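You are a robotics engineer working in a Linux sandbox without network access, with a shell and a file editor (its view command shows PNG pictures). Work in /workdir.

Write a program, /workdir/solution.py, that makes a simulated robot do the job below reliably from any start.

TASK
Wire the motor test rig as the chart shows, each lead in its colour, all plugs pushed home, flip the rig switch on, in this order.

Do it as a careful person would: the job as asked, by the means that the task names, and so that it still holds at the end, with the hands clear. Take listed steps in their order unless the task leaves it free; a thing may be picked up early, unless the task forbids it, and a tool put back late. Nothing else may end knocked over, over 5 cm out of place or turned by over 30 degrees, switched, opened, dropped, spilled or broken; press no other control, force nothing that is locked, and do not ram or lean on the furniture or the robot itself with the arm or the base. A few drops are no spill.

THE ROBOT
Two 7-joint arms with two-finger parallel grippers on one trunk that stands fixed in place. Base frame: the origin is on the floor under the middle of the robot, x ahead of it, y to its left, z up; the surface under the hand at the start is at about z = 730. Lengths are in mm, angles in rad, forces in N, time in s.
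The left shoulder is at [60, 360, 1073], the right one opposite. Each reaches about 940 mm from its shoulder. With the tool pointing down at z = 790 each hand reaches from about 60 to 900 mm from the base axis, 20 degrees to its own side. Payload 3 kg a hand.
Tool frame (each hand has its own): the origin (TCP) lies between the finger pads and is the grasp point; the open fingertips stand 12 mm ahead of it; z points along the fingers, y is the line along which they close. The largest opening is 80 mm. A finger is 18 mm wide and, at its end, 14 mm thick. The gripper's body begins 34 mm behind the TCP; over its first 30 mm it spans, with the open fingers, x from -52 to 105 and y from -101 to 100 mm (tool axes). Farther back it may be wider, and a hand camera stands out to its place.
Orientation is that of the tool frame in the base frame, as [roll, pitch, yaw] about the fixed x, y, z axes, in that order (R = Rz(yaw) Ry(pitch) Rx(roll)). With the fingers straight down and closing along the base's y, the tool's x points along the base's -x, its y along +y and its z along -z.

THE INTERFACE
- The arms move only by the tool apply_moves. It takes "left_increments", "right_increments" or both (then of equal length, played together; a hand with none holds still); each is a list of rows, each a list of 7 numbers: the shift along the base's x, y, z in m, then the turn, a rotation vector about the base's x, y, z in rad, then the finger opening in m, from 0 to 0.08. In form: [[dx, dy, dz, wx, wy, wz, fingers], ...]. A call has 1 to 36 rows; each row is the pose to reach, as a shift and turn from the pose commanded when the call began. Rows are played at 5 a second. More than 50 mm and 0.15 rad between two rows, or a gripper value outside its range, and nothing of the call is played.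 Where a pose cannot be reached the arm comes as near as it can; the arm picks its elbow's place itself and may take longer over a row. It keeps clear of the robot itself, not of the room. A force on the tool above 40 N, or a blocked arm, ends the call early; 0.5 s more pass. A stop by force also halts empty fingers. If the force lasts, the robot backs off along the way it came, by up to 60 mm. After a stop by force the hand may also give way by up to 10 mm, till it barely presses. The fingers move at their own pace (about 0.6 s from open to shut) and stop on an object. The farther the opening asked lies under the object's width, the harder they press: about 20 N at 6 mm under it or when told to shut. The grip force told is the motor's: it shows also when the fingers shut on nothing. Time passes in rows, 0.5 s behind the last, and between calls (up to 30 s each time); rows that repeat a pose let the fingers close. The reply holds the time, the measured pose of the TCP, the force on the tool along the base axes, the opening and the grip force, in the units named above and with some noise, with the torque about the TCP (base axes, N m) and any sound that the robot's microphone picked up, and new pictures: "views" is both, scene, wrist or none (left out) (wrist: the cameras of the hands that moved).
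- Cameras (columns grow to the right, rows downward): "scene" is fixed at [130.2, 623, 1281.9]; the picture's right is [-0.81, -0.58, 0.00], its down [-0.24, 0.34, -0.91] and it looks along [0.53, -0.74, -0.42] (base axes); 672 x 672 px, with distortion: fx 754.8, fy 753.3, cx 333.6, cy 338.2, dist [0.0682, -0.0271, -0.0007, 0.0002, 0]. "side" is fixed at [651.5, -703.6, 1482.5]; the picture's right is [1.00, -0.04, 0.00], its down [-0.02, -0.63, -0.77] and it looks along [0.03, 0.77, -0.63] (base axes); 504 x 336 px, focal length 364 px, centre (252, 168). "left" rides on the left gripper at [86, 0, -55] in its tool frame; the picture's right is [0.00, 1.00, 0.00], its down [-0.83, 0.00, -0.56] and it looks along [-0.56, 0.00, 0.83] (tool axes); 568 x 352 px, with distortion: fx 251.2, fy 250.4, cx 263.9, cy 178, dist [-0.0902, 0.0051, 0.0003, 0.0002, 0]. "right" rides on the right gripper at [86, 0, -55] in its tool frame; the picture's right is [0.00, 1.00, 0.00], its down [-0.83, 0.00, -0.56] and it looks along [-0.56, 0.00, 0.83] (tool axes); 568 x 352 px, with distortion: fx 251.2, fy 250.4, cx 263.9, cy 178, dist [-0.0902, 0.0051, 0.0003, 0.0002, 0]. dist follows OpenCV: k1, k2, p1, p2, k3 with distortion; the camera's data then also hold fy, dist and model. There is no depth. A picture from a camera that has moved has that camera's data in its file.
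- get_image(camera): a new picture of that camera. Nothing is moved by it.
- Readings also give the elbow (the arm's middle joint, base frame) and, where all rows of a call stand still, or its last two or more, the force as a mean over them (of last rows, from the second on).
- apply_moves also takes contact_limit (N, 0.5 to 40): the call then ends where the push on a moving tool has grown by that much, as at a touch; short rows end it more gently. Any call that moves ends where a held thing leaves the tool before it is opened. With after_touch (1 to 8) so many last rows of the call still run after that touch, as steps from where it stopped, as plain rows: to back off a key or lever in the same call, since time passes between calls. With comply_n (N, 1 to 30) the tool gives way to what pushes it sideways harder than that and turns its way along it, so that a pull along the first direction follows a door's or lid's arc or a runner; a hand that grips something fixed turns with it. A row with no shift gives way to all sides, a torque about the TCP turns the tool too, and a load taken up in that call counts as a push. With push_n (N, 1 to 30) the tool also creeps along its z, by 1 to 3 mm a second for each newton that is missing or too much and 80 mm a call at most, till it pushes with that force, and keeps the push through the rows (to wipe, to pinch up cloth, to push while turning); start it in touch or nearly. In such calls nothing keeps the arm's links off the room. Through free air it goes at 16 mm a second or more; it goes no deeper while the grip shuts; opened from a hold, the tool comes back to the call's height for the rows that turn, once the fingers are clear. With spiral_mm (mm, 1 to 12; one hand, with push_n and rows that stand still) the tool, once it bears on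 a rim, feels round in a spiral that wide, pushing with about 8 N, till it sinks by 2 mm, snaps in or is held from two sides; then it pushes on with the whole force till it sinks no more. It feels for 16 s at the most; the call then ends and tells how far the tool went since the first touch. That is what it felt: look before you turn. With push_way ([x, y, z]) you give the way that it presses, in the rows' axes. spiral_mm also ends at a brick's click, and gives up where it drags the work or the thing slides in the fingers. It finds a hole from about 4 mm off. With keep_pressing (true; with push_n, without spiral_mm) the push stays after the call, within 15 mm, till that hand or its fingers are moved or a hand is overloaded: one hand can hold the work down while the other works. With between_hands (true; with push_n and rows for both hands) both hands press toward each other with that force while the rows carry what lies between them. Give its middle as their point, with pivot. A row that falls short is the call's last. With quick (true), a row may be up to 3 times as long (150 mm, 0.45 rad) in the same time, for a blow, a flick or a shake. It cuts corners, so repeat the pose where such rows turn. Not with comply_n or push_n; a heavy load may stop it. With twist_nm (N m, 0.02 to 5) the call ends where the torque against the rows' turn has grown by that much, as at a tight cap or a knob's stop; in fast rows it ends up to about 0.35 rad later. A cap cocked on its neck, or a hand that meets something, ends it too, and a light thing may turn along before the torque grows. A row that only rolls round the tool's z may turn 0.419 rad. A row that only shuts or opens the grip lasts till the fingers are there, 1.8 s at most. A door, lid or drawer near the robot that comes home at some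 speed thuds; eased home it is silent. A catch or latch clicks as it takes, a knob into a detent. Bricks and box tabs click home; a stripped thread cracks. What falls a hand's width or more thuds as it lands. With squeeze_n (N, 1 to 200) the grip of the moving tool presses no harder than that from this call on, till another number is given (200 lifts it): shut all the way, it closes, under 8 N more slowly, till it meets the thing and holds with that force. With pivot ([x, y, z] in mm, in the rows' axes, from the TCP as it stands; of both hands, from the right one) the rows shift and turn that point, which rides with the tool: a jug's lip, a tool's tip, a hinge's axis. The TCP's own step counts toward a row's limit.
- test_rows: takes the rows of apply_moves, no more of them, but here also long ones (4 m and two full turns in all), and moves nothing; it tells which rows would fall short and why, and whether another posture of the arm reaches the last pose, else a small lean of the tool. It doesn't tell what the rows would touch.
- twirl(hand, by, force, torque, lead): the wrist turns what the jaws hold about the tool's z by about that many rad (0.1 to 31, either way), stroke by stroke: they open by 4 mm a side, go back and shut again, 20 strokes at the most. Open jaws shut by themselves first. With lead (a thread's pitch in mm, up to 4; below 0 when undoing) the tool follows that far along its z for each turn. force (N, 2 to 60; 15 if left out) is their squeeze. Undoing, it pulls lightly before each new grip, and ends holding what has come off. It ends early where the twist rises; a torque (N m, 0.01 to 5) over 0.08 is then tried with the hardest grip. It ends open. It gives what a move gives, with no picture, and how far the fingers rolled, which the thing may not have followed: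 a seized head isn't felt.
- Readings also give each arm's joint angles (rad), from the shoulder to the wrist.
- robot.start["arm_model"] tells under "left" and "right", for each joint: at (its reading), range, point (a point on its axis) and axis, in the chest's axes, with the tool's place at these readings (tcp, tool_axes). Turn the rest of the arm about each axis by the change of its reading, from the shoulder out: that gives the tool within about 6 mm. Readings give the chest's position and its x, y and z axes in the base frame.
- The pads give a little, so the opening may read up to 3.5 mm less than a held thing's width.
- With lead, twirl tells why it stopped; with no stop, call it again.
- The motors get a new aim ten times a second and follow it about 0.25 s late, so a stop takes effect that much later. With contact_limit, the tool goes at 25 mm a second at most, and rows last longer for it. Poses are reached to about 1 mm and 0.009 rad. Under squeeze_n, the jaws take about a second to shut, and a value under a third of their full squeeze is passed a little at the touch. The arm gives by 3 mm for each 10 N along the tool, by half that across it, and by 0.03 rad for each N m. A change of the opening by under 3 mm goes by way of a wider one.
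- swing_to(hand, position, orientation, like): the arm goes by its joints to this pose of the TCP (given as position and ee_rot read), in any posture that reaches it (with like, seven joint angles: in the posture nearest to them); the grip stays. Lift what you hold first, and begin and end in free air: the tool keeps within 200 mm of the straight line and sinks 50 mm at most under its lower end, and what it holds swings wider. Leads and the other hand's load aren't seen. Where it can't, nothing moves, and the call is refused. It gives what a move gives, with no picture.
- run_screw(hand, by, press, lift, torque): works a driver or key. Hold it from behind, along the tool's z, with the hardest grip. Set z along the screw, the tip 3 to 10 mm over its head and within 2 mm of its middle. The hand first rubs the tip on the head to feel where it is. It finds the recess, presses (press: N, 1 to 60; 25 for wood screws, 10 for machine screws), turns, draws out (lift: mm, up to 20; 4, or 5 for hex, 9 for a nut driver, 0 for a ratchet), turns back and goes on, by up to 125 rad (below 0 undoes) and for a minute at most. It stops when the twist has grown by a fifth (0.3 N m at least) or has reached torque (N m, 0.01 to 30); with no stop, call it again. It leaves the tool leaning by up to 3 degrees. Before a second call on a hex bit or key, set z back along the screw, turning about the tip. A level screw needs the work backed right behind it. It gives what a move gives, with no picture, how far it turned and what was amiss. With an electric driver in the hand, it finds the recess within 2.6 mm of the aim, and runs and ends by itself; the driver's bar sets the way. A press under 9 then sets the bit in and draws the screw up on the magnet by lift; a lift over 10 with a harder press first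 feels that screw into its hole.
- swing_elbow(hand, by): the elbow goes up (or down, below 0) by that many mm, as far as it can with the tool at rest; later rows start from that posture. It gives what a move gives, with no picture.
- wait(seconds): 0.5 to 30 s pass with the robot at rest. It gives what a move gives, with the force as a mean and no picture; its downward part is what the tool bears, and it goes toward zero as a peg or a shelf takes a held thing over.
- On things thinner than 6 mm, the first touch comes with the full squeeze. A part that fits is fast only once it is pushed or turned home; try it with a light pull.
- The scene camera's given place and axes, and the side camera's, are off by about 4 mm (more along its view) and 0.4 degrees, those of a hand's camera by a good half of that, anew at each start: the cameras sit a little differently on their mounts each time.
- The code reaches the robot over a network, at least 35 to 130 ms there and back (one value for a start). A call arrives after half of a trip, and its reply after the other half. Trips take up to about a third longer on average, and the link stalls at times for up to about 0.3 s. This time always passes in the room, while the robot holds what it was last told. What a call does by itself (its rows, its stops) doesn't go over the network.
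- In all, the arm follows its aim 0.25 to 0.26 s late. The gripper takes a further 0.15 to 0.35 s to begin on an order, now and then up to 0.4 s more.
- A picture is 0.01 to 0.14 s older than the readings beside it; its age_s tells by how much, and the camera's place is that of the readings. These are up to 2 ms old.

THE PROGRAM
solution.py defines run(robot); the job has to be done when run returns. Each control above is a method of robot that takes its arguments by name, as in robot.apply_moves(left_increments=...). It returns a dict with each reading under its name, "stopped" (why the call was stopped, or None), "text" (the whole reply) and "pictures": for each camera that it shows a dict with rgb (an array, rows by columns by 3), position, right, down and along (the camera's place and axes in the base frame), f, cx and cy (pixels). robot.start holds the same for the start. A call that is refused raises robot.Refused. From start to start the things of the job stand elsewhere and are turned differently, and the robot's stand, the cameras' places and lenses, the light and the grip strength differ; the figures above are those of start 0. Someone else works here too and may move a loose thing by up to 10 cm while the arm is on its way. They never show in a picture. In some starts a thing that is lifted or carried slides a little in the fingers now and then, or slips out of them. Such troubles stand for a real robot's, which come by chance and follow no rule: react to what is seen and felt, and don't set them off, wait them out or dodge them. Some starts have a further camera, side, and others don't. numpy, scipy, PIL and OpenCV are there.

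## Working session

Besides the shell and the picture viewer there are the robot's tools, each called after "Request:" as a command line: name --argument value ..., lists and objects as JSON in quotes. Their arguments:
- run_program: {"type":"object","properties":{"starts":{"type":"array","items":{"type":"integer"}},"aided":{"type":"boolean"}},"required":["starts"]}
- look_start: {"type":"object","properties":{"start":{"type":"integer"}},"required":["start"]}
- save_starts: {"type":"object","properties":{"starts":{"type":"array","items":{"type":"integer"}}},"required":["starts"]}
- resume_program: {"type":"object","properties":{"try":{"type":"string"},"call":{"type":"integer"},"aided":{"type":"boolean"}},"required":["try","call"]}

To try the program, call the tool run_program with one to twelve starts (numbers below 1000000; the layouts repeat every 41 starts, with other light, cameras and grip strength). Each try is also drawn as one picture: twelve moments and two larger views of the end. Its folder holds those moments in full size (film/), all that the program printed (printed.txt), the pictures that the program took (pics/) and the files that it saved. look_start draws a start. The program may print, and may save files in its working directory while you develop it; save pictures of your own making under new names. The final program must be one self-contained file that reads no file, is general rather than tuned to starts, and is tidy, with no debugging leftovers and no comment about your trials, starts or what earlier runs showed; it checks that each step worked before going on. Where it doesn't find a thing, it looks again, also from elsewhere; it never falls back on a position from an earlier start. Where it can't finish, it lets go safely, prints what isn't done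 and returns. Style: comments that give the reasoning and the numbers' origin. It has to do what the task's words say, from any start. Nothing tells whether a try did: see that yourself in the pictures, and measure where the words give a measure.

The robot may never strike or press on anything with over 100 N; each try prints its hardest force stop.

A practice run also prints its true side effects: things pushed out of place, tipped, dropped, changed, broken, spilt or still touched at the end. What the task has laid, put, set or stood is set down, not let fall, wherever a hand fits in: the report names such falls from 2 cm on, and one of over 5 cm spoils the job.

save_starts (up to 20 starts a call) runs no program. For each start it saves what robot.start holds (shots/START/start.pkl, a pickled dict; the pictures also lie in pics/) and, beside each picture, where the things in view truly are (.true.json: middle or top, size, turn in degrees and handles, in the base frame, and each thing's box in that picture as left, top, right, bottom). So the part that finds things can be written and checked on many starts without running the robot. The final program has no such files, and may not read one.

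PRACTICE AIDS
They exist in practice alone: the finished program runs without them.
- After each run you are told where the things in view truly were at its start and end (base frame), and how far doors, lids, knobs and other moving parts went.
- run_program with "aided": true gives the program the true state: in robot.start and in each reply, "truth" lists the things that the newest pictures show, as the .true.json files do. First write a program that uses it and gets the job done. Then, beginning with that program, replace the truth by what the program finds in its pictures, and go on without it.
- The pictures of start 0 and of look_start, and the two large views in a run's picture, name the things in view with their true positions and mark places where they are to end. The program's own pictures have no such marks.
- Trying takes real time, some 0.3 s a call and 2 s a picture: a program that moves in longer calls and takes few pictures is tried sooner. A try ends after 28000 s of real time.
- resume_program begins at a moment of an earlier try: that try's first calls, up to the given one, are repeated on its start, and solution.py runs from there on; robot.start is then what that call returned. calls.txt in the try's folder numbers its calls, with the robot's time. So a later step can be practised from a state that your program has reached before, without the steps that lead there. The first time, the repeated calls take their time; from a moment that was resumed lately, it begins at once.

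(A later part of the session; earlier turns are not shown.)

Request:
run_program --starts '[41,42,43,44,45,46,47,48,49,50,51,52]'

```text
start 41: the program ran to its end; ended at 1183 s after 388 calls; force stops 0; side effects: none; picture: runs/015_start41/film.png
truly, at the start (base frame, mm): red test lead middle [572.0, 127.0, 733.0]; red test plug middle [650.0, 181.0, 736.0], turned 111.0 degrees; red test plug middle [667.0, 155.0, 736.0], turned 116.0 degrees; black test lead middle [582.0, 94.0, 734.0]; black test plug middle [688.0, 88.0, 736.0], turned 80.0 degrees; black test plug middle [660.0, 50.0, 736.0], turned 81.0 degrees; green test lead middle [541.0, -36.0, 733.0]; green test plug middle [637.0, -12.0, 736.0], turned 92.0 degrees; green test plug middle [636.0, -55.0, 736.0], turned 93.0 degrees; yellow test lead middle [607.0, -82.0, 733.0]; yellow test plug middle [703.0, -91.0, 736.0], turned 72.0 degrees; yellow test plug middle [691.0, -133.0, 736.0], turned 70.0 degrees; blue test lead middle [537.0, -228.0, 733.0]; blue test plug middle [633.0, -210.0, 736.0], turned 87.0 degrees; blue test plug middle [631.0, -256.0, 736.0], turned 87.0 degrees; rig switch middle [820.0, 157.0, 813.0], slid to 0.0 (shut 0.0, open 10.0)
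truly, at the end (base frame, mm): red test lead middle [674.0, 124.0, 760.0]; red test plug middle [762.0, 170.0, 783.0], turned 90.0 degrees; red test plug middle [762.0, 71.0, 783.0], turned 90.0 degrees; black test lead middle [673.0, 83.0, 763.0]; black test plug middle [762.0, 35.0, 783.0], turned -90.0 degrees; black test plug middle [762.0, 134.0, 783.0], turned -89.0 degrees; green test lead middle [673.0, -122.0, 760.0]; green test plug middle [763.0, -77.0, 783.0], turned 90.0 degrees; green test plug middle [763.0, -172.0, 783.0], turned 90.0 degrees; yellow test lead middle [677.0, -71.0, 759.0]; yellow test plug middle [762.0, -5.0, 783.0], turned 90.0 degrees; yellow test plug middle [763.0, -136.0, 783.0], turned 90.0 degrees; blue test lead middle [682.0, -122.0, 759.0]; blue test plug middle [762.0, -41.0, 783.0], turned 90.0 degrees; blue test plug middle [763.0, -208.0, 783.0], turned 90.0 degrees; rig switch middle [820.0, 147.0, 813.0], slid to 10.0 (shut 0.0, open 10.0)
truly, parts that move: rig switch slides from 0 (shut) to 10 (open) mm: 0 at the start, 0 to 10 on the way, 10 at the end
knob 166.0621761658031
Done: all five leads are wired as the chart shows, and the rig is on.

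start 42: the program ran to its end; ended at 1196 s after 400 calls; force stops 0; side effects: none; picture: runs/015_start42/film.png
truly, at the start (base frame, mm): red test lead middle [621.0, 121.0, 733.0]; red test plug middle [703.0, 173.0, 736.0], turned 110.0 degrees; red test plug middle [720.0, 131.0, 736.0], turned 105.0 degrees; black test lead middle [633.0, 80.0, 734.0]; black test plug middle [730.0, 58.0, 736.0], turned 65.0 degrees; black test plug middle [708.0, 17.0, 736.0], turned 65.0 degrees; green test lead middle [630.0, -20.0, 733.0]; green test plug middle [722.0, -56.0, 736.0], turned 55.0 degrees; green test plug middle [696.0, -94.0, 736.0], turned 55.0 degrees; yellow test lead middle [569.0, -207.0, 733.0]; yellow test plug middle [655.0, -161.0, 736.0], turned 105.0 degrees; yellow test plug middle [667.0, -205.0, 736.0], turned 105.0 degrees; blue test lead middle [621.0, -291.0, 733.0]; blue test plug middle [716.0, -269.0, 736.0], turned 89.0 degrees; blue test plug middle [716.0, -315.0, 736.0], turned 89.0 degrees; rig switch middle [820.0, 107.0, 813.0], slid to 0.0 (shut 0.0, open 10.0)
truly, at the end (base frame, mm): red test lead middle [673.0, 71.0, 762.0]; red test plug middle [762.0, 120.0, 783.0], turned 90.0 degrees; red test plug middle [762.0, 21.0, 783.0], turned 90.0 degrees; black test lead middle [673.0, 32.0, 759.0]; black test plug middle [762.0, 84.0, 783.0], turned 90.0 degrees; black test plug middle [762.0, -15.0, 783.0], turned 90.0 degrees; green test lead middle [673.0, -173.0, 759.0]; green test plug middle [762.0, -127.0, 783.0], turned 90.0 degrees; green test plug middle [762.0, -222.0, 783.0], turned 90.0 degrees; yellow test lead middle [676.0, -119.0, 761.0]; yellow test plug middle [763.0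, -55.0, 783.0], turned 90.0 degrees; yellow test plug middle [762.0, -186.0, 783.0], turned 89.0 degrees; blue test lead middle [683.0, -173.0, 758.0]; blue test plug middle [762.0, -91.0, 783.0], turned 90.0 degrees; blue test plug middle [762.0, -258.0, 783.0], turned 90.0 degrees; rig switch middle [820.0, 97.0, 813.0], slid to 10.0 (shut 0.0, open 10.0)
truly, parts that move: rig switch slides from 0 (shut) to 10 (open) mm: 0 at the start, 0 to 10 on the way, 10 at the end
knob 166.08967674661105
Done: all five leads are wired as the chart shows, and the rig is on.

start 43: the program ran to its end; ended at 1063 s after 363 calls; force stops 0; side effects: none; picture: runs/015_start43/film.png
truly, at the start (base frame, mm): red test lead middle [400.0, 193.0, 734.0]; red test plug middle [494.0, 224.0, 736.0], turned 98.0 degrees; red test plug middle [497.0, 183.0, 736.0], turned 94.0 degrees; black test lead middle [342.0, 116.0, 733.0]; black test plug middle [437.0, 141.0, 736.0], turned 93.0 degrees; black test plug middle [438.0, 93.0, 736.0], turned 90.0 degrees; green test lead middle [428.0, 146.0, 733.0]; green test plug middle [525.0, 126.0, 736.0], turned 66.0 degrees; green test plug middle [505.0, 85.0, 736.0], turned 65.0 degrees; yellow test lead middle [355.0, -54.0, 733.0]; yellow test plug middle [452.0, -39.0, 736.0], turned 86.0 degrees; yellow test plug middle [448.0, -85.0, 736.0], turned 86.0 degrees; blue test lead middle [395.0, -170.0, 733.0]; blue test plug middle [483.0, -129.0, 736.0], turned 102.0 degrees; blue test plug middle [493.0, -174.0, 736.0], turned 102.0 degrees; rig switch middle [620.0, 207.0, 813.0], slid to 0.0 (shut 0.0, open 10.0)
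truly, at the end (base frame, mm): red test lead middle [473.0, 169.0, 759.0]; red test plug middle [562.0, 220.0, 783.0], turned 90.0 degrees; red test plug middle [562.0, 121.0, 783.0], turned 90.0 degrees; black test lead middle [473.0, 133.0, 764.0]; black test plug middle [562.0, 85.0, 783.0], turned -90.0 degrees; black test plug middle [562.0, 184.0, 783.0], turned -90.0 degrees; green test lead middle [473.0, -72.0, 759.0]; green test plug middle [562.0, -27.0, 783.0], turned 90.0 degrees; green test plug middle [562.0, -122.0, 783.0], turned 90.0 degrees; yellow test lead middle [475.0, -19.0, 762.0]; yellow test plug middle [562.0, 45.0, 783.0], turned 90.0 degrees; yellow test plug middle [563.0, -86.0, 783.0], turned 90.0 degrees; blue test lead middle [481.0, -73.0, 761.0]; blue test plug middle [562.0, 9.0, 783.0], turned 90.0 degrees; blue test plug middle [562.0, -158.0, 783.0], turned 90.0 degrees; rig switch middle [620.0, 197.0, 813.0], slid to 10.0 (shut 0.0, open 10.0)
truly, parts that move: rig switch slides from 0 (shut) to 10 (open) mm: 0 at the start, 0 to 10 on the way, 10 at the end
knob 165.83522727272728
Done: all five leads are wired as the chart shows, and the rig is on.

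start 44: the program ran to its end; ended at 1704 s after 565 calls; force stops 0; side effects: none; picture: runs/015_start44/film.png
truly, at the start (base frame, mm): red test lead middle [666.0, 291.0, 733.0]; red test plug middle [767.0, 286.0, 736.0], turned 64.0 degrees; red test plug middle [747.0, 244.0, 736.0], turned 64.0 degrees; black test lead middle [500.0, 37.0, 733.0]; black test plug middle [578.0, 97.0, 736.0], turned 115.0 degrees; black test plug middle [597.0, 55.0, 736.0], turned 115.0 degrees; green test lead middle [519.0, -22.0, 733.0]; green test plug middle [611.0, 15.0, 736.0], turned 98.0 degrees; green test plug middle [617.0, -31.0, 736.0], turned 98.0 degrees; yellow test lead middle [492.0, -94.0, 733.0]; yellow test plug middle [588.0, -77.0, 736.0], turned 87.0 degrees; yellow test plug middle [585.0, -123.0, 736.0], turned 87.0 degrees; blue test lead middle [468.0, -206.0, 733.0]; blue test plug middle [561.0, -177.0, 736.0], turned 94.0 degrees; blue test plug middle [564.0, -223.0, 736.0], turned 94.0 degrees; rig switch middle [770.0, 157.0, 813.0], slid to 0.0 (shut 0.0, open 10.0)
truly, at the end (base frame, mm): red test lead middle [624.0, 127.0, 761.0]; red test plug middle [712.0, 71.0, 783.0], turned -90.0 degrees; red test plug middle [712.0, 170.0, 783.0], turned -91.0 degrees; black test lead middle [622.0, 82.0, 763.0]; black test plug middle [712.0, 134.0, 783.0], turned 90.0 degrees; black test plug middle [712.0, 35.0, 783.0], turned 90.0 degrees; green test lead middle [623.0, -123.0, 758.0]; green test plug middle [712.0, -77.0, 783.0], turned 90.0 degrees; green test plug middle [712.0, -172.0, 783.0], turned 90.0 degrees; yellow test lead middle [591.0, -63.0, 746.0]; yellow test plug middle [712.0, -5.0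, 783.0], turned 90.0 degrees; yellow test plug middle [575.0, -205.0, 736.0], turned 9.0 degrees; blue test lead middle [630.0, -125.0, 763.0]; blue test plug middle [712.0, -41.0, 783.0], turned 90.0 degrees; blue test plug middle [712.0, -208.0, 783.0], turned 90.0 degrees; rig switch middle [770.0, 157.0, 813.0], slid to 0.0 (shut 0.0, open 10.0)
truly, parts that move: rig switch slides from 0 (shut) to 10 (open) mm: 0 at the start, 0 to 0 on the way, 0 at the end
Stopped: not all plugs could be pushed home
Not done: no plug is home in U; the rig isn't switched on.

start 45: the program ran to its end; ended at 1225 s after 419 calls; force stops 0; side effects: none; picture: runs/015_start45/film.png
truly, at the start (base frame, mm): red test lead middle [626.0, 243.0, 733.0]; red test plug middle [724.0, 232.0, 736.0], turned 70.0 degrees; red test plug middle [708.0, 188.0, 736.0], turned 70.0 degrees; black test lead middle [601.0, 59.0, 735.0]; black test plug middle [664.0, 126.0, 736.0], turned 120.0 degrees; black test plug middle [696.0, 99.0, 736.0], turned 123.0 degrees; green test lead middle [618.0, 30.0, 733.0]; green test plug middle [717.0, 21.0, 736.0], turned 76.0 degrees; green test plug middle [701.0, -21.0, 736.0], turned 71.0 degrees; yellow test lead middle [634.0, -123.0, 733.0]; yellow test plug middle [719.0, -81.0, 736.0], turned 109.0 degrees; yellow test plug middle [734.0, -125.0, 736.0], turned 109.0 degrees; blue test lead middle [574.0, -178.0, 733.0]; blue test plug middle [669.0, -154.0, 736.0], turned 91.0 degrees; blue test plug middle [669.0, -200.0, 736.0], turned 91.0 degrees; rig switch middle [820.0, 157.0, 813.0], slid to 0.0 (shut 0.0, open 10.0)
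truly, at the end (base frame, mm): red test lead middle [673.0, 118.0, 759.0]; red test plug middle [762.0, 170.0, 783.0], turned 90.0 degrees; red test plug middle [762.0, 71.0, 783.0], turned 91.0 degrees; black test lead middle [673.0, 85.0, 762.0]; black test plug middle [763.0, 134.0, 783.0], turned 90.0 degrees; black test plug middle [762.0, 35.0, 783.0], turned 90.0 degrees; green test lead middle [673.0, -122.0, 760.0]; green test plug middle [762.0, -77.0, 783.0], turned 90.0 degrees; green test plug middle [762.0, -172.0, 783.0], turned 90.0 degrees; yellow test lead middle [677.0, -64.0, 760.0]; yellow test plug middle [762.0, -5.0, 783.0], turned 90.0 degrees; yellow test plug middle [762.0, -136.0, 783.0], turned 90.0 degrees; blue test lead middle [682.0, -123.0, 760.0]; blue test plug middle [762.0, -41.0, 783.0], turned 90.0 degrees; blue test plug middle [762.0, -208.0, 783.0], turned 90.0 degrees; rig switch middle [820.0, 147.0, 813.0], slid to 10.0 (shut 0.0, open 10.0)
truly, parts that move: rig switch slides from 0 (shut) to 10 (open) mm: 0 at the start, 0 to 10 on the way, 10 at the end
knob 166.43170488534398
Done: all five leads are wired as the chart shows, and the rig is on.

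start 46: the program ran to its end; ended at 1159 s after 397 calls; force stops 1, the hardest at 40 N; side effects: none; picture: runs/015_start46/film.png
truly, at the start (base frame, mm): red test lead middle [483.0, 119.0, 733.0]; red test plug middle [581.0, 125.0, 736.0], turned 80.0 degrees; red test plug middle [573.0, 80.0, 736.0], turned 80.0 degrees; black test lead middle [417.0, -22.0, 733.0]; black test plug middle [498.0, 34.0, 736.0], turned 111.0 degrees; black test plug middle [514.0, -9.0, 736.0], turned 111.0 degrees; green test lead middle [394.0, -91.0, 734.0]; green test plug middle [485.0, -52.0, 736.0], turned 101.0 degrees; green test plug middle [491.0, -98.0, 736.0], turned 98.0 degrees; yellow test lead middle [387.0, -147.0, 734.0]; yellow test plug middle [483.0, -149.0, 736.0], turned 76.0 degrees; yellow test plug middle [474.0, -199.0, 736.0], turned 70.0 degrees; blue test lead middle [493.0, -230.0, 733.0]; blue test plug middle [570.0, -170.0, 736.0], turned 115.0 degrees; blue test plug middle [589.0, -211.0, 736.0], turned 115.0 degrees; rig switch middle [670.0, 107.0, 813.0], slid to 0.0 (shut 0.0, open 10.0)
truly, at the end (base frame, mm): red test lead middle [523.0, 69.0, 759.0]; red test plug middle [612.0, 120.0, 783.0], turned 90.0 degrees; red test plug middle [612.0, 21.0, 783.0], turned 90.0 degrees; black test lead middle [523.0, 32.0, 760.0]; black test plug middle [612.0, 84.0, 783.0], turned 90.0 degrees; black test plug middle [612.0, -15.0, 783.0], turned 90.0 degrees; green test lead middle [523.0, -170.0, 760.0]; green test plug middle [613.0, -127.0, 783.0], turned 90.0 degrees; green test plug middle [613.0, -222.0, 783.0], turned 90.0 degrees; yellow test lead middle [527.0, -119.0, 758.0]; yellow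 test plug middle [613.0, -55.0, 783.0], turned 90.0 degrees; yellow test plug middle [613.0, -186.0, 783.0], turned 90.0 degrees; blue test lead middle [531.0, -172.0, 760.0]; blue test plug middle [612.0, -91.0, 783.0], turned 90.0 degrees; blue test plug middle [612.0, -258.0, 783.0], turned 90.0 degrees; rig switch middle [670.0, 97.0, 813.0], slid to 10.0 (shut 0.0, open 10.0)
truly, parts that move: rig switch slides from 0 (shut) to 10 (open) mm: 0 at the start, 0 to 10 on the way, 10 at the end
knob 165.82162458836444
Done: all five leads are wired as the chart shows, and the rig is on.

start 47: the program ran to its end; ended at 1049 s after 363 calls; force stops 0; side effects: none; picture: runs/015_start47/film.png
truly, at the start (base frame, mm): red test lead middle [515.0, 316.0, 733.0]; red test plug middle [605.0, 355.0, 736.0], turned 100.0 degrees; red test plug middle [613.0, 310.0, 736.0], turned 100.0 degrees; black test lead middle [484.0, 208.0, 733.0]; black test plug middle [582.0, 217.0, 736.0], turned 82.0 degrees; black test plug middle [575.0, 171.0, 736.0], turned 82.0 degrees; green test lead middle [533.0, 56.0, 733.0]; green test plug middle [610.0, 117.0, 736.0], turned 115.0 degrees; green test plug middle [630.0, 76.0, 736.0], turned 115.0 degrees; yellow test lead middle [432.0, -56.0, 733.0]; yellow test plug middle [507.0, 6.0, 736.0], turned 116.0 degrees; yellow test plug middle [527.0, -35.0, 736.0], turned 116.0 degrees; blue test lead middle [490.0, -117.0, 733.0]; blue test plug middle [582.0, -84.0, 736.0], turned 96.0 degrees; blue test plug middle [587.0, -130.0, 736.0], turned 96.0 degrees; rig switch middle [720.0, 257.0, 813.0], slid to 0.0 (shut 0.0, open 10.0)
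truly, at the end (base frame, mm): red test lead middle [573.0, 219.0, 759.0]; red test plug middle [662.0, 270.0, 783.0], turned 90.0 degrees; red test plug middle [662.0, 171.0, 783.0], turned 90.0 degrees; black test lead middle [572.0, 183.0, 761.0]; black test plug middle [662.0, 234.0, 783.0], turned 90.0 degrees; black test plug middle [662.0, 135.0, 783.0], turned 90.0 degrees; green test lead middle [573.0, -21.0, 759.0]; green test plug middle [662.0, 23.0, 783.0], turned 90.0 degrees; green test plug middle [662.0, -72.0, 783.0], turned 90.0 degrees; yellow test lead middle [575.0, 30.0, 762.0]; yellow test plug middle [662.0, 95.0, 783.0], turned 90.0 degrees; yellow test plug middle [662.0, -36.0, 783.0], turned 90.0 degrees; blue test lead middle [582.0, -23.0, 760.0]; blue test plug middle [662.0, 59.0, 783.0], turned 90.0 degrees; blue test plug middle [662.0, -108.0, 783.0], turned 90.0 degrees; rig switch middle [720.0, 247.0, 813.0], slid to 10.0 (shut 0.0, open 10.0)
truly, parts that move: rig switch slides from 0 (shut) to 10 (open) mm: 0 at the start, 0 to 10 on the way, 10 at the end
knob 166.06656184486374
Done: all five leads are wired as the chart shows, and the rig is on.

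start 48: the program ran to its end; ended at 1021 s after 341 calls; force stops 0; side effects: none; picture: runs/015_start48/film.png
truly, at the start (base frame, mm): red test lead middle [559.0, 355.0, 733.0]; red test plug middle [652.0, 386.0, 736.0], turned 95.0 degrees; red test plug middle [656.0, 340.0, 736.0], turned 95.0 degrees; black test lead middle [477.0, 175.0, 733.0]; black test plug middle [573.0, 195.0, 736.0], turned 88.0 degrees; black test plug middle [572.0, 149.0, 736.0], turned 88.0 degrees; green test lead middle [448.0, 56.0, 733.0]; green test plug middle [531.0, 109.0, 736.0], turned 109.0 degrees; green test plug middle [546.0, 66.0, 736.0], turned 109.0 degrees; yellow test lead middle [444.0, -54.0, 733.0]; yellow test plug middle [517.0, 11.0, 736.0], turned 118.0 degrees; yellow test plug middle [539.0, -29.0, 736.0], turned 118.0 degrees; blue test lead middle [435.0, -158.0, 733.0]; blue test plug middle [509.0, -94.0, 736.0], turned 117.0 degrees; blue test plug middle [530.0, -135.0, 736.0], turned 117.0 degrees; rig switch middle [720.0, 257.0, 813.0], slid to 0.0 (shut 0.0, open 10.0)
truly, at the end (base frame, mm): red test lead middle [573.0, 218.0, 759.0]; red test plug middle [663.0, 270.0, 783.0], turned 90.0 degrees; red test plug middle [662.0, 171.0, 783.0], turned 90.0 degrees; black test lead middle [573.0, 183.0, 760.0]; black test plug middle [662.0, 234.0, 783.0], turned 90.0 degrees; black test plug middle [662.0, 135.0, 783.0], turned 90.0 degrees; green test lead middle [573.0, -24.0, 760.0]; green test plug middle [662.0, 23.0, 783.0], turned 90.0 degrees; green test plug middle [662.0, -72.0, 783.0], turned 90.0 degrees; yellow test lead middle [575.0, 30.0, 762.0]; yellow test plug middle [662.0, 95.0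, 783.0], turned 90.0 degrees; yellow test plug middle [662.0, -36.0, 783.0], turned 90.0 degrees; blue test lead middle [582.0, -19.0, 763.0]; blue test plug middle [662.0, -108.0, 783.0], turned -90.0 degrees; blue test plug middle [662.0, 59.0, 783.0], turned -90.0 degrees; rig switch middle [720.0, 247.0, 813.0], slid to 10.0 (shut 0.0, open 10.0)
truly, parts that move: rig switch slides from 0 (shut) to 10 (open) mm: 0 at the start, 0 to 10 on the way, 10 at the end
knob 166.0470401691332
Done: all five leads are wired as the chart shows, and the rig is on.

start 49: the program ran to its end; ended at 59 s after 22 calls; force stops 0; side effects: none; picture: runs/015_start49/film.png
truly, at the start (base frame, mm): red test lead middle [528.0, 111.0, 733.0]; red test plug middle [602.0, 175.0, 736.0], turned 118.0 degrees; red test plug middle [623.0, 135.0, 736.0], turned 117.0 degrees; black test lead middle [589.0, 185.0, 733.0]; black test plug middle [684.0, 211.0, 736.0], turned 92.0 degrees; black test plug middle [685.0, 165.0, 736.0], turned 92.0 degrees; green test lead middle [586.0, -57.0, 733.0]; green test plug middle [663.0, 1.0, 736.0], turned 117.0 degrees; green test plug middle [684.0, -40.0, 736.0], turned 117.0 degrees; yellow test lead middle [475.0, -129.0, 733.0]; yellow test plug middle [568.0, -98.0, 736.0], turned 95.0 degrees; yellow test plug middle [572.0, -144.0, 736.0], turned 95.0 degrees; blue test lead middle [586.0, -239.0, 733.0]; blue test plug middle [674.0, -196.0, 736.0], turned 103.0 degrees; blue test plug middle [684.0, -241.0, 736.0], turned 103.0 degrees; rig switch middle [770.0, 157.0, 813.0], slid to 0.0 (shut 0.0, open 10.0)
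truly, at the end (base frame, mm): red test lead middle [528.0, 111.0, 733.0]; red test plug middle [602.0, 175.0, 736.0], turned 118.0 degrees; red test plug middle [623.0, 135.0, 736.0], turned 117.0 degrees; black test lead middle [589.0, 185.0, 733.0]; black test plug middle [684.0, 211.0, 736.0], turned 92.0 degrees; black test plug middle [685.0, 165.0, 736.0], turned 92.0 degrees; green test lead middle [586.0, -57.0, 733.0]; green test plug middle [663.0, 1.0, 736.0], turned 117.0 degrees; green test plug middle [684.0, -40.0, 736.0], turned 117.0 degrees; yellow test lead middle [475.0, -129.0, 733.0]; yellow test plug middle [568.0, -98.0, 736.0], turned 95.0 degrees; yellow test plug middle [572.0, -144.0, 736.0], turned 95.0 degrees; blue test lead middle [586.0, -239.0, 733.0]; blue test plug middle [674.0, -196.0, 736.0], turned 103.0 degrees; blue test plug middle [684.0, -241.0, 736.0], turned 103.0 degrees; rig switch middle [770.0, 157.0, 813.0], slid to 0.0 (shut 0.0, open 10.0)
truly, parts that move: rig switch slides from 0 (shut) to 10 (open) mm: 0 at the start, 0 to 0 on the way, 0 at the end
Stopped: the chart can't be read
Not done: no plug is home in battery +, battery -, controller +, controller -, A, B, C, U, V, W; the rig isn't switched on.

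start 50: the program ran to its end; ended at 1012 s after 351 calls; force stops 0; side effects: none; picture: runs/015_start50/film.png
truly, at the start (base frame, mm): red test lead middle [626.0, 157.0, 733.0]; red test plug middle [693.0, 229.0, 736.0], turned 123.0 degrees; red test plug middle [718.0, 190.0, 736.0], turned 123.0 degrees; black test lead middle [587.0, 45.0, 733.0]; black test plug middle [667.0, 103.0, 736.0], turned 112.0 degrees; black test plug middle [684.0, 61.0, 736.0], turned 112.0 degrees; green test lead middle [547.0, -47.0, 733.0]; green test plug middle [635.0, -4.0, 736.0], turned 103.0 degrees; green test plug middle [645.0, -49.0, 736.0], turned 103.0 degrees; yellow test lead middle [530.0, -161.0, 733.0]; yellow test plug middle [608.0, -101.0, 736.0], turned 114.0 degrees; yellow test plug middle [626.0, -143.0, 736.0], turned 114.0 degrees; blue test lead middle [641.0, -190.0, 733.0]; blue test plug middle [740.0, -194.0, 736.0], turned 70.0 degrees; blue test plug middle [725.0, -237.0, 736.0], turned 70.0 degrees; rig switch middle [820.0, 157.0, 813.0], slid to 0.0 (shut 0.0, open 10.0)
truly, at the end (base frame, mm): red test lead middle [673.0, 119.0, 759.0]; red test plug middle [762.0, 170.0, 783.0], turned 90.0 degrees; red test plug middle [762.0, 71.0, 783.0], turned 90.0 degrees; black test lead middle [673.0, 83.0, 760.0]; black test plug middle [762.0, 134.0, 783.0], turned 90.0 degrees; black test plug middle [762.0, 35.0, 783.0], turned 90.0 degrees; green test lead middle [673.0, -123.0, 759.0]; green test plug middle [762.0, -77.0, 783.0], turned 90.0 degrees; green test plug middle [762.0, -172.0, 783.0], turned 90.0 degrees; yellow test lead middle [676.0, -69.0, 761.0]; yellow test plug middle [762.0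, -5.0, 783.0], turned 90.0 degrees; yellow test plug middle [762.0, -136.0, 783.0], turned 90.0 degrees; blue test lead middle [682.0, -124.0, 759.0]; blue test plug middle [762.0, -41.0, 783.0], turned 90.0 degrees; blue test plug middle [762.0, -208.0, 783.0], turned 90.0 degrees; rig switch middle [820.0, 147.0, 813.0], slid to 10.0 (shut 0.0, open 10.0)
truly, parts that move: rig switch slides from 0 (shut) to 10 (open) mm: 0 at the start, 0 to 10 on the way, 10 at the end
knob 166.06834910620398
Done: all five leads are wired as the chart shows, and the rig is on.

start 51: the program ran to its end; ended at 1095 s after 380 calls; force stops 0; side effects: none; picture: runs/015_start51/film.png
truly, at the start (base frame, mm): red test lead middle [541.0, 169.0, 733.0]; red test plug middle [621.0, 227.0, 736.0], turned 112.0 degrees; red test plug middle [638.0, 184.0, 736.0], turned 112.0 degrees; black test lead middle [542.0, 79.0, 733.0]; black test plug middle [641.0, 80.0, 736.0], turned 77.0 degrees; black test plug middle [631.0, 35.0, 736.0], turned 77.0 degrees; green test lead middle [468.0, -4.0, 733.0]; green test plug middle [566.0, 10.0, 736.0], turned 85.0 degrees; green test plug middle [561.0, -36.0, 736.0], turned 85.0 degrees; yellow test lead middle [515.0, -131.0, 733.0]; yellow test plug middle [604.0, -91.0, 736.0], turned 101.0 degrees; yellow test plug middle [613.0, -136.0, 736.0], turned 101.0 degrees; blue test lead middle [443.0, -237.0, 733.0]; blue test plug middle [514.0, -170.0, 736.0], turned 120.0 degrees; blue test plug middle [537.0, -210.0, 736.0], turned 120.0 degrees; rig switch middle [720.0, 157.0, 813.0], slid to 0.0 (shut 0.0, open 10.0)
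truly, at the end (base frame, mm): red test lead middle [573.0, 120.0, 759.0]; red test plug middle [662.0, 170.0, 783.0], turned 90.0 degrees; red test plug middle [662.0, 71.0, 783.0], turned 90.0 degrees; black test lead middle [573.0, 83.0, 760.0]; black test plug middle [662.0, 134.0, 783.0], turned 90.0 degrees; black test plug middle [662.0, 35.0, 783.0], turned 90.0 degrees; green test lead middle [573.0, -121.0, 760.0]; green test plug middle [663.0, -77.0, 783.0], turned 90.0 degrees; green test plug middle [663.0, -172.0, 783.0], turned 90.0 degrees; yellow test lead middle [575.0, -69.0, 762.0]; yellow test plug middle [662.0, -5.0, 783.0], turned 90.0 degrees; yellow test plug middle [663.0, -136.0, 783.0], turned 90.0 degrees; blue test lead middle [581.0, -122.0, 760.0]; blue test plug middle [662.0, -41.0, 783.0], turned 90.0 degrees; blue test plug middle [663.0, -208.0, 783.0], turned 90.0 degrees; rig switch middle [720.0, 147.0, 813.0], slid to 10.0 (shut 0.0, open 10.0)
truly, parts that move: rig switch slides from 0 (shut) to 10 (open) mm: 0 at the start, 0 to 10 on the way, 10 at the end
knob 165.78292181069958
Done: all five leads are wired as the chart shows, and the rig is on.

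start 52: the program ran to its end; ended at 1022 s after 362 calls; force stops 0; side effects: none; picture: runs/015_start52/film.png
truly, at the start (base frame, mm): red test lead middle [590.0, 293.0, 733.0]; red test plug middle [665.0, 358.0, 736.0], turned 117.0 degrees; red test plug middle [686.0, 317.0, 736.0], turned 117.0 degrees; black test lead middle [499.0, 170.0, 733.0]; black test plug middle [585.0, 219.0, 736.0], turned 106.0 degrees; black test plug middle [598.0, 175.0, 736.0], turned 106.0 degrees; green test lead middle [587.0, 107.0, 733.0]; green test plug middle [686.0, 117.0, 736.0], turned 82.0 degrees; green test plug middle [679.0, 71.0, 736.0], turned 82.0 degrees; yellow test lead middle [478.0, 19.0, 733.0]; yellow test plug middle [577.0, 18.0, 736.0], turned 76.0 degrees; yellow test plug middle [565.0, -27.0, 736.0], turned 76.0 degrees; blue test lead middle [586.0, -32.0, 733.0]; blue test plug middle [681.0, -7.0, 736.0], turned 91.0 degrees; blue test plug middle [682.0, -53.0, 736.0], turned 91.0 degrees; rig switch middle [770.0, 257.0, 813.0], slid to 0.0 (shut 0.0, open 10.0)
truly, at the end (base frame, mm): red test lead middle [623.0, 219.0, 759.0]; red test plug middle [712.0, 270.0, 783.0], turned 90.0 degrees; red test plug middle [712.0, 171.0, 783.0], turned 90.0 degrees; black test lead middle [623.0, 182.0, 760.0]; black test plug middle [712.0, 234.0, 783.0], turned 90.0 degrees; black test plug middle [712.0, 135.0, 783.0], turned 90.0 degrees; green test lead middle [623.0, -22.0, 758.0]; green test plug middle [712.0, 23.0, 783.0], turned 90.0 degrees; green test plug middle [712.0, -72.0, 783.0], turned 90.0 degrees; yellow test lead middle [625.0, 31.0, 763.0]; yellow test plug middle [713.0, 95.0,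 783.0], turned 90.0 degrees; yellow test plug middle [713.0, -36.0, 783.0], turned 90.0 degrees; blue test lead middle [630.0, -22.0, 763.0]; blue test plug middle [712.0, 59.0, 783.0], turned 90.0 degrees; blue test plug middle [712.0, -108.0, 783.0], turned 90.0 degrees; rig switch middle [770.0, 247.0, 813.0], slid to 10.0 (shut 0.0, open 10.0)
truly, parts that move: rig switch slides from 0 (shut) to 10 (open) mm: 0 at the start, 0 to 10 on the way, 10 at the end
knob 166.2702149437052
Done: all five leads are wired as the chart shows, and the rig is on.
```

```bash
cd /workdir && for s in 41 42 43 45 46 47 48 50 51 52; do echo "== $s"; grep -v "note\|held" runs/015_start$s/dev.txt | grep -i "FORCE\|LOST\|NOT IN\|no plan\|FAILED\|not there\|jam\|Traceback\|gaps" ; done; echo; grep -v "held" runs/015_start44/dev.txt | cut -c1-200 | tail -90
```

```text
== 41
  NOT IN None [-134.96  -78.91   89.38   -0.     -0.3 ] None
gaps [0.25, 2.0, 0.0, 0.5, -0.25, 1.25, -0.25, -0.5, -0.25, 0.5]
== 42
gaps [0.0, 1.5, 0.0, 0.75, 0.0, 0.75, 0.0, -0.5, 0.0, 1.5]
== 43
gaps [0.0, 2.25, 0.25, 0.75, 0.25, 1.5, 0.5, 0.0, 0.5, 2.25]
== 45
  jam [-9.18  0.04  3.92  0.   -0.02]
  NOT IN [-1.03748445e+01 -5.80012484e+01  6.19698016e+01  0.00000000e+00
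  jam [-7.13  0.02  1.58  0.01 -0.  ]
gaps [0.0, 1.25, 0.0, 0.75, 0.0, 1.25, 0.25, -0.25, 0.5, 0.75]
== 46
  take [-0.3 -0.  -0.7 -0.  -0. ]   FORCE 134.5 ['hold', 'take', 'move_lead', 'begin_lead'] stopped in row 1 (right hand): the force on the tool passed its limit at 40 N (the reading
  take [ 1.3 -0.4 54.1  0.  -0. ] FAILED
gaps [0.0, 1.25, 0.5, -0.25, 0.0, 0.0, 0.0, -0.75, 0.0, 0.75]
== 47
  NOT IN None [-1.342e+02 -1.175e+02  8.875e+01 -1.000e-02 -3.000e-01] None
  jam [-5.85 -0.01 -1.44  0.   -0.02]
gaps [-0.25, 1.5, -0.25, 0.75, -0.25, 0.75, -0.25, -0.5, 0.0, -0.25]
== 48
gaps [0.0, 0.75, 0.0, 0.5, -0.25, 0.75, 0.0, -0.5, 0.25, 1.0]
== 50
gaps [-0.25, 0.25, -0.5, 0.25, -0.5, 1.0, -0.5, -1.0, -0.5, 1.5]
== 51
  LOST None 0.0
  NOT IN None [-1.3415e+02 -1.3325e+02  9.1600e+01  1.0000e-02 -3.0000e-01] None
  no plan green [np.float64(1.84), np.float64(1.9)]
gaps [-0.25, 1.75, -0.25, 1.75, -0.25, 0.75, 0.0, -0.5, 0.0, 1.25]
== 52
gaps [0.0, 2.0, -0.25, 0.5, -0.5, 0.75, 0.25, -0.75, 0.5, 1.25]

  note yellow ([0.15, 0.15, 0.83], [[-124.4, -213.1, 6.0, -1.3]], [-152.0, -48.0, 6.0])
  note yellow ([0.16, 0.15, 0.85], [[-124.2, -213.0, 5.8, -1.3]], [-151.0, -48.0, 6.0])
  no plan yellow [np.float64(2.18), np.float64(2.35)]
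  note yellow ([0.15, 0.15, 0.84], [[-124.5, -212.8, 5.8, -1.3]], [-151.0, -48.0, 8.0])
  note yellow ([0.15, 0.15, 0.86], [[-124.5, -213.0, 6.1, -1.4]], [-152.0, -48.0, 5.0])
  no plan yellow [np.float64(2.15), np.float64(2.61)]
  note yellow ([0.15, 0.15, 0.83], [[-124.4, -212.8, 6.0, -1.4]], [-151.0, -48.0, 8.0])
  note yellow ([0.15, 0.15, 0.84], [[-124.7, -213.1, 6.5, -1.3]], [-152.0, -49.0, 6.0])
  no plan yellow [np.float64(2.13), np.float64(2.39)]
  note yellow ([0.15, 0.15, 0.83], [[-124.4, -212.8, 6.2, -1.3]], [-151.0, -48.0, 6.0])
  note yellow ([0.15, 0.15, 0.84], [[-124.4, -212.7, 6.3, -1.3]], [-151.0, -48.0, 6.0])
  no plan yellow [np.float64(2.13), np.float64(2.45)]
  note yellow ([0.16, 0.15, 0.81], [[-124.4, -213.0, 6.0, -1.3]], [-152.0, -48.0, 6.0])
  note yellow ([0.15, 0.15, 0.85], [[-124.6, -212.9, 6.5, -1.3]], [-151.0, -48.0, 8.0])
  no plan yellow [np.float64(2.3), np.float64(2.35)]
  note yellow ([0.15, 0.15, 0.84], [[-124.8, -212.8, 6.8, -1.3]], [-151.0, -48.0, 8.0])
  note yellow ([0.15, 0.15, 0.84], [[-124.5, -212.9, 6.8, -1.3]], [-152.0, -48.0, 6.0])
  no plan yellow [np.float64(2.39), np.float64(2.39)]
  note yellow ([0.16, 0.15, 0.84], [[-124.7, -212.7, 7.5, -1.4]], [-151.0, -48.0, 8.0])
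  note yellow ([0.15, 0.15, 0.83], [[-124.7, -212.8, 6.5, -1.3]], [-152.0, -48.0, 7.0])
  no plan yellow [np.float64(2.13), np.float64(2.45)]
  note yellow ([0.14, 0.15, 0.84], [[-124.5, -212.9, 5.8, -1.3]], [-152.0, -48.0, 5.0])
  note yellow ([0.14, 0.15, 0.85], [[-124.5, -212.8, 6.5, -1.3]], [-152.0, -48.0, 8.0])
872.4 wire yellow 7 right 2.13 0.0 -0.15
  take [-1.4 -0.4 10.2 -0.  -0. ] FAILED
  note red ([0.15, 0.15, 1.02], [], [-149.0, 148.0, 3.0])
  note black ([0.15, 0.15, 1.25], [], [-156.0, 98.0, 10.0])
  note yellow ([0.15, 0.15, 1.01], [[-124.4, -213.1, 5.5, -1.3]], [-152.0, -49.0, 8.0])
  note blue ([0.08, 0.09, 0.94], [[-161.8, -158.8, 5.5, 0.1], [-159.2, -204.0, 5.5, 0.1]], [-316.0, -192.0, 3.0])
  note green ([0.15, 0.15, 1.35], [], [-153.0, -105.0, 1.0])
    blue  [2.15] 0.0
917.5 move blue right 2.15 36 [-297.  -211.5   12.7    2.9    0. ] 3 [-225.  -237.5   14.7    1.6    0. ]
  take [-0.2 -0.5 -0.7  0.   0. ] 2.8
  note blue ([0.1, 0.1, 1.01], [[-116.2, -296.0, 5.5, -0.0], [-55.1, -250.4, 5.5, -0.2]], [-215.0, -211.0, 2.0])
  note red ([0.15, 0.15, 1.03], [], [-149.0, 147.0, 2.0])
  note black ([0.15, 0.15, 1.28], [], [-157.0, 98.0, 10.0])
  note yellow ([0.13, 0.15, 0.85], [[-124.6, -212.4, 6.0, -1.4]], [-152.0, -48.0, 7.0])
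  note blue ([0.1, 0.11, 1.05], [[-55.4, -250.6, 5.5, -0.1], [-116.5, -296.2, 5.8, -0.1]], [-216.0, -212.0, 2.0])
  note green ([0.15, 0.15, 1.35], [], [-153.0, -105.0, 2.0])
    blue  [2.02] 0.0
1013.9 move blue right 1.87 28 [-2.063e+02 -2.083e+02  1.270e+01  2.000e-01  0.000e+00] 3 [-225.  -237.5   14.7    1.6    0. ]
  take [-0.1 -1.6 -0.3  0.   0. ] 2.8
  note blue ([0.1, 0.11, 1.01], [[-73.1, -242.7, 5.8, 0.3], [-88.7, -172.6, 6.0, 0.2]], [-226.0, -248.0, 2.0])
  note red ([0.15, 0.15, 1.0], [], [-149.0, 148.0, 3.0])
  note black ([0.15, 0.15, 1.27], [], [-156.0, 98.0, 10.0])
  note yellow ([0.15, 0.15, 0.98], [[-124.3, -210.0, 5.5, -1.3]], [-153.0, -45.0, 8.0])
  note blue ([0.08, 0.12, 1.02], [[-73.6, -242.8, 5.8, 0.3], [-89.1, -172.6, 7.0, 0.3]], [-226.0, -248.0, 3.0])
  note green ([0.15, 0.15, 1.32], [], [-152.0, -104.0, 2.0])
    blue  [2.16] 0.0
1147.8 move blue right 1.86 30 [-226.2 -248.3   12.7    1.6    0. ] 3 [-225.  -237.5   14.7    1.6    0. ]
  take [-0.2  0.3 -0.2  0.  -0. ] 2.8
  note blue ([0.09, 0.11, 1.07], [[-80.4, -256.9, 5.5, 0.3], [-80.5, -196.0, 6.0, -0.0]], [-228.0, -238.0, 2.0])
  note red ([0.15, 0.15, 1.02], [], [-149.0, 148.0, 4.0])
  note black ([0.15, 0.15, 1.26], [], [-156.0, 98.0, 10.0])
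  note yellow ([0.18, 0.15, 0.86], [[-164.2, -205.2, 5.8, -1.7]], [-156.0, -38.0, 4.0])
  note blue ([0.09, 0.1, 1.03], [[-80.5, -196.0, 6.2, 0.0], [-80.9, -256.9, 5.5, 0.3]], [-227.0, -238.0, 4.0])
  note green ([0.15, 0.15, 1.27], [], [-153.0, -104.0, 2.0])
    blue  [1.96] 0.0
1279.5 move blue right 1.51 31 [-226.7 -243.4   12.7    1.7    0. ] 3 [-240.  -250.    14.7    1.6    0. ]
  take [ 0.6 -0.1 -0.3  0.  -0. ] 2.5
  note blue ([0.1, 0.1, 1.05], [[-99.5, -272.9, 5.5, 0.3], [-87.8, -207.2, 6.5, 0.0]], [-238.0, -244.0, 3.0])
  note red ([0.15, 0.15, 0.99], [], [-149.0, 148.0, 3.0])
  note black ([0.15, 0.15, 1.25], [], [-156.0, 98.0, 10.0])
  note yellow ([0.15, 0.15, 0.77], [[-164.2, -199.0, 5.5, -1.7]], [-154.0, -32.0, 5.0])
  note blue ([0.1, 0.11, 1.06], [[-88.2, -207.5, 6.5, 0.0], [-100.3, -273.1, 5.8, 0.3]], [-237.0, -245.0, 2.0])
  note green ([0.15, 0.15, 1.27], [], [-153.0, -104.0, 2.0])
    blue  [2.21] 0.0
1409.2 move blue right 1.61 32 [-237.8 -255.1   12.7    1.6    0. ] 3 [-240.  -250.    14.7    1.6    0. ]
  take [-0.3 -0.  -0.5 -0.   0. ] 2.8
  note blue ([0.08, 0.1, 1.09], [[-108.9, -281.9, 5.5, 0.3], [-86.5, -212.2, 6.5, -0.0]], [-240.0, -239.0, 5.0])
1487.8 wire blue 5 right 0.19 0.0 0
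  take [-1.3 -0.6 -0.5  0.   0. ] 10.3
  in [ 0.3  0.  -1.1 -0.  -0. ] 0.32
  note blue ([0.09, 0.15, 1.09], [[-132.6, -247.8, 6.0, -1.2]], [-151.0, -86.0, 7.0])
1549.8 wire blue 9 right 0.23 0.0 0
  take [ 0.8 -0.5 41.7  0.  -0. ] FAILED
  note blue ([0.1, 0.15, 1.23], [[-132.6, -248.0, 5.8, -1.2]], [-151.0, -86.0, 7.0])
1577.8 wire blue 9 right 0.31 0.0 0.15
  take [-0.   0.1 -0.9 -0.   0. ] 10.4
  NOT IN None [-133.58 -189.25   90.44    0.     -0.3 ] None
  note blue ([0.09, 0.15, 1.18], [[-134.3, -248.2, 6.0, -1.1]], [-151.0, -86.0, 6.0])
  note blue ([0.09, 0.15, 1.18], [[-134.4, -248.3, 6.3, -1.1]], [-151.0, -87.0, 7.0])
1631.2 wire blue 9 right 0.32 0.0 0.15
  take [-0.6 -0.8 -0.2 -0.   0. ] 10.7
  in [ 0.8  0.1 -0.8 -0.  -0. ] 0.18
gaps [0.25, 1.75, 0.0, 0.75, -0.25, 1.0, 0.25, None, 0.5, 0.5]
gaps [0.5, 1.75, 0.25, 0.5, 0.0, 1.0, 0.25, None, 0.5, 1.0]
gaps [0.5, 1.25, 0.25, 0.75, 0.0, 1.0, 0.25, None, 0.5, 1.0]
Stopped: not all plugs could be pushed home
Not done: no plug is home in U; the rig isn't switched on.
```

```bash
cd /workdir && cat tmp/lg.py | head -40; ls tmp; python tmp/lg.py 015_start49 read_chart 2 1.0
```

```text
import sys,pickle,time; sys.path.insert(0,'src')
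from p1_base import *
np.set_printoptions(precision=1,suppress=True,linewidth=220)
def load(run):
    f=open(run+'/log.pkl','rb'); L=[]
    while True:
        try: e=pickle.load(f)
        except (EOFError,pickle.UnpicklingError): return L
        if isinstance(e,list): return e
        L.append(e)
def mkview(r):
    h=r['hand']; return View(r,h).place(Frame(*r['frame']),r['mounts'][h])
def pics(L,*names): return [r for r in L if r.get('pictures') and r.get('hand') in r['pictures'] and (not names or any(n in r['stack'] for n in names))]
def show(ims,cols,sc=1,out='tmp/a.png'):
    ims=[cv2.resize(np.ascontiguousarray(i).clip(0,255).astype(np.uint8),None,fx=sc,fy=sc,interpolation=cv2.INTER_CUBIC if sc>1 else cv2.INTER_AREA) for i in ims]
    while len(ims)%cols: ims.append(ims[0]*0)
    cv2.imwrite(out,np.vstack([np.hstack(ims[i:i+cols]) for i in range(0,len(ims),cols)]))
def bgr(r,label=True,im=None):
    im=(r['pictures'][r['hand']]['rgb'][:,:,::-1] if im is None else im)[::-1,::-1].copy()
    if label: cv2.putText(im,f"{r['t']} {r['hand'][0]} "+'<'.join([s for s in r['stack'] if s not in('play','move','travel','hold','look_from','run','call','<listcomp>')][:2]),(5,15),0,.55,(0,255,255),1)
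    return im
if __name__=='__main__':
    L=load(sys.argv[1]); names=[n for n in sys.argv[2].split(',') if n]
    R=pics(L,*names)
    if len(sys.argv)>5:
        a=sys.argv[5]
        if a.startswith('t'): lo,hi=map(float,a[1:].split(',')); R=[r for r in R if lo<=r['t']<=hi]
        else: R=R[eval('slice('+a+')')]
    show([bgr(r) for r in R],int(sys.argv[3]),float(sys.argv[4]))
COL={'red':(0,0,255),'black':(255,255,255),'green':(0,255,0),'yellow':(0,255,255),'blue':(255,200,0)}
def ortho(views,z=3):
    P=grid(np.arange(70,-340,-1.),np.arange(360,-340,-1.),[z])[:,:,0]
    best=np.full(P.shape[:2],1e9); im=np.zeros(P.shape[:2]+(3,),np.float32)
    for v in views:
        rgb,cl=v.sample(P,v.rgb,v.clear); d=np.linalg.norm(P-v.position,axis=-1)+1e6*(cl<.99)
        im[d<best]=rgb[d<best]; best=np.minimum(best,d)
    return np.ascontiguousarray(im[:,:,::-1]).astype(np.uint8)
def px(p): return (int(round(360-p[1])),int(round(70-p[0])))
def true_plugs(r,c):
    f=Frame(*r['frame']); return [np.r_[f.from_base(x['centre']),np.radians(x['yaw']-90),np.radians(90-x['tilt'])] for x in r['truth'] if x['name']==c+' test plug']
a.png
b.png
calls.py
cam.py
groups.py
inhand.py
jumps.py
lay.png
layouts.py
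lg.py
m0.png
m1.png
mont.py
second.py
t_cand.py
t_dots.py
t_gaps.py
t_held.py
t_hue.py
t_mask.py
t_plan.py
t_rig.py
t_scene.py
t_seen.py
tagged.py
tr.py
v_tr.py
x_lay.py
x_swing.pyTraceback (most recent call last):
  File "/workdir/tmp/lg.py", line 23, in <module>
    L=load(sys.argv[1]); names=[n for n in sys.argv[2].split(',') if n]
  File "/workdir/tmp/lg.py", line 5, in load
    f=open(run+'/log.pkl','rb'); L=[]
FileNotFoundError: [Errno 2] No such file or directory: '015_start49/log.pkl'
```

```bash
cd /workdir && python tmp/lg.py runs/015_start49 read_chart 2 1.0
```

```text
(no output)
```

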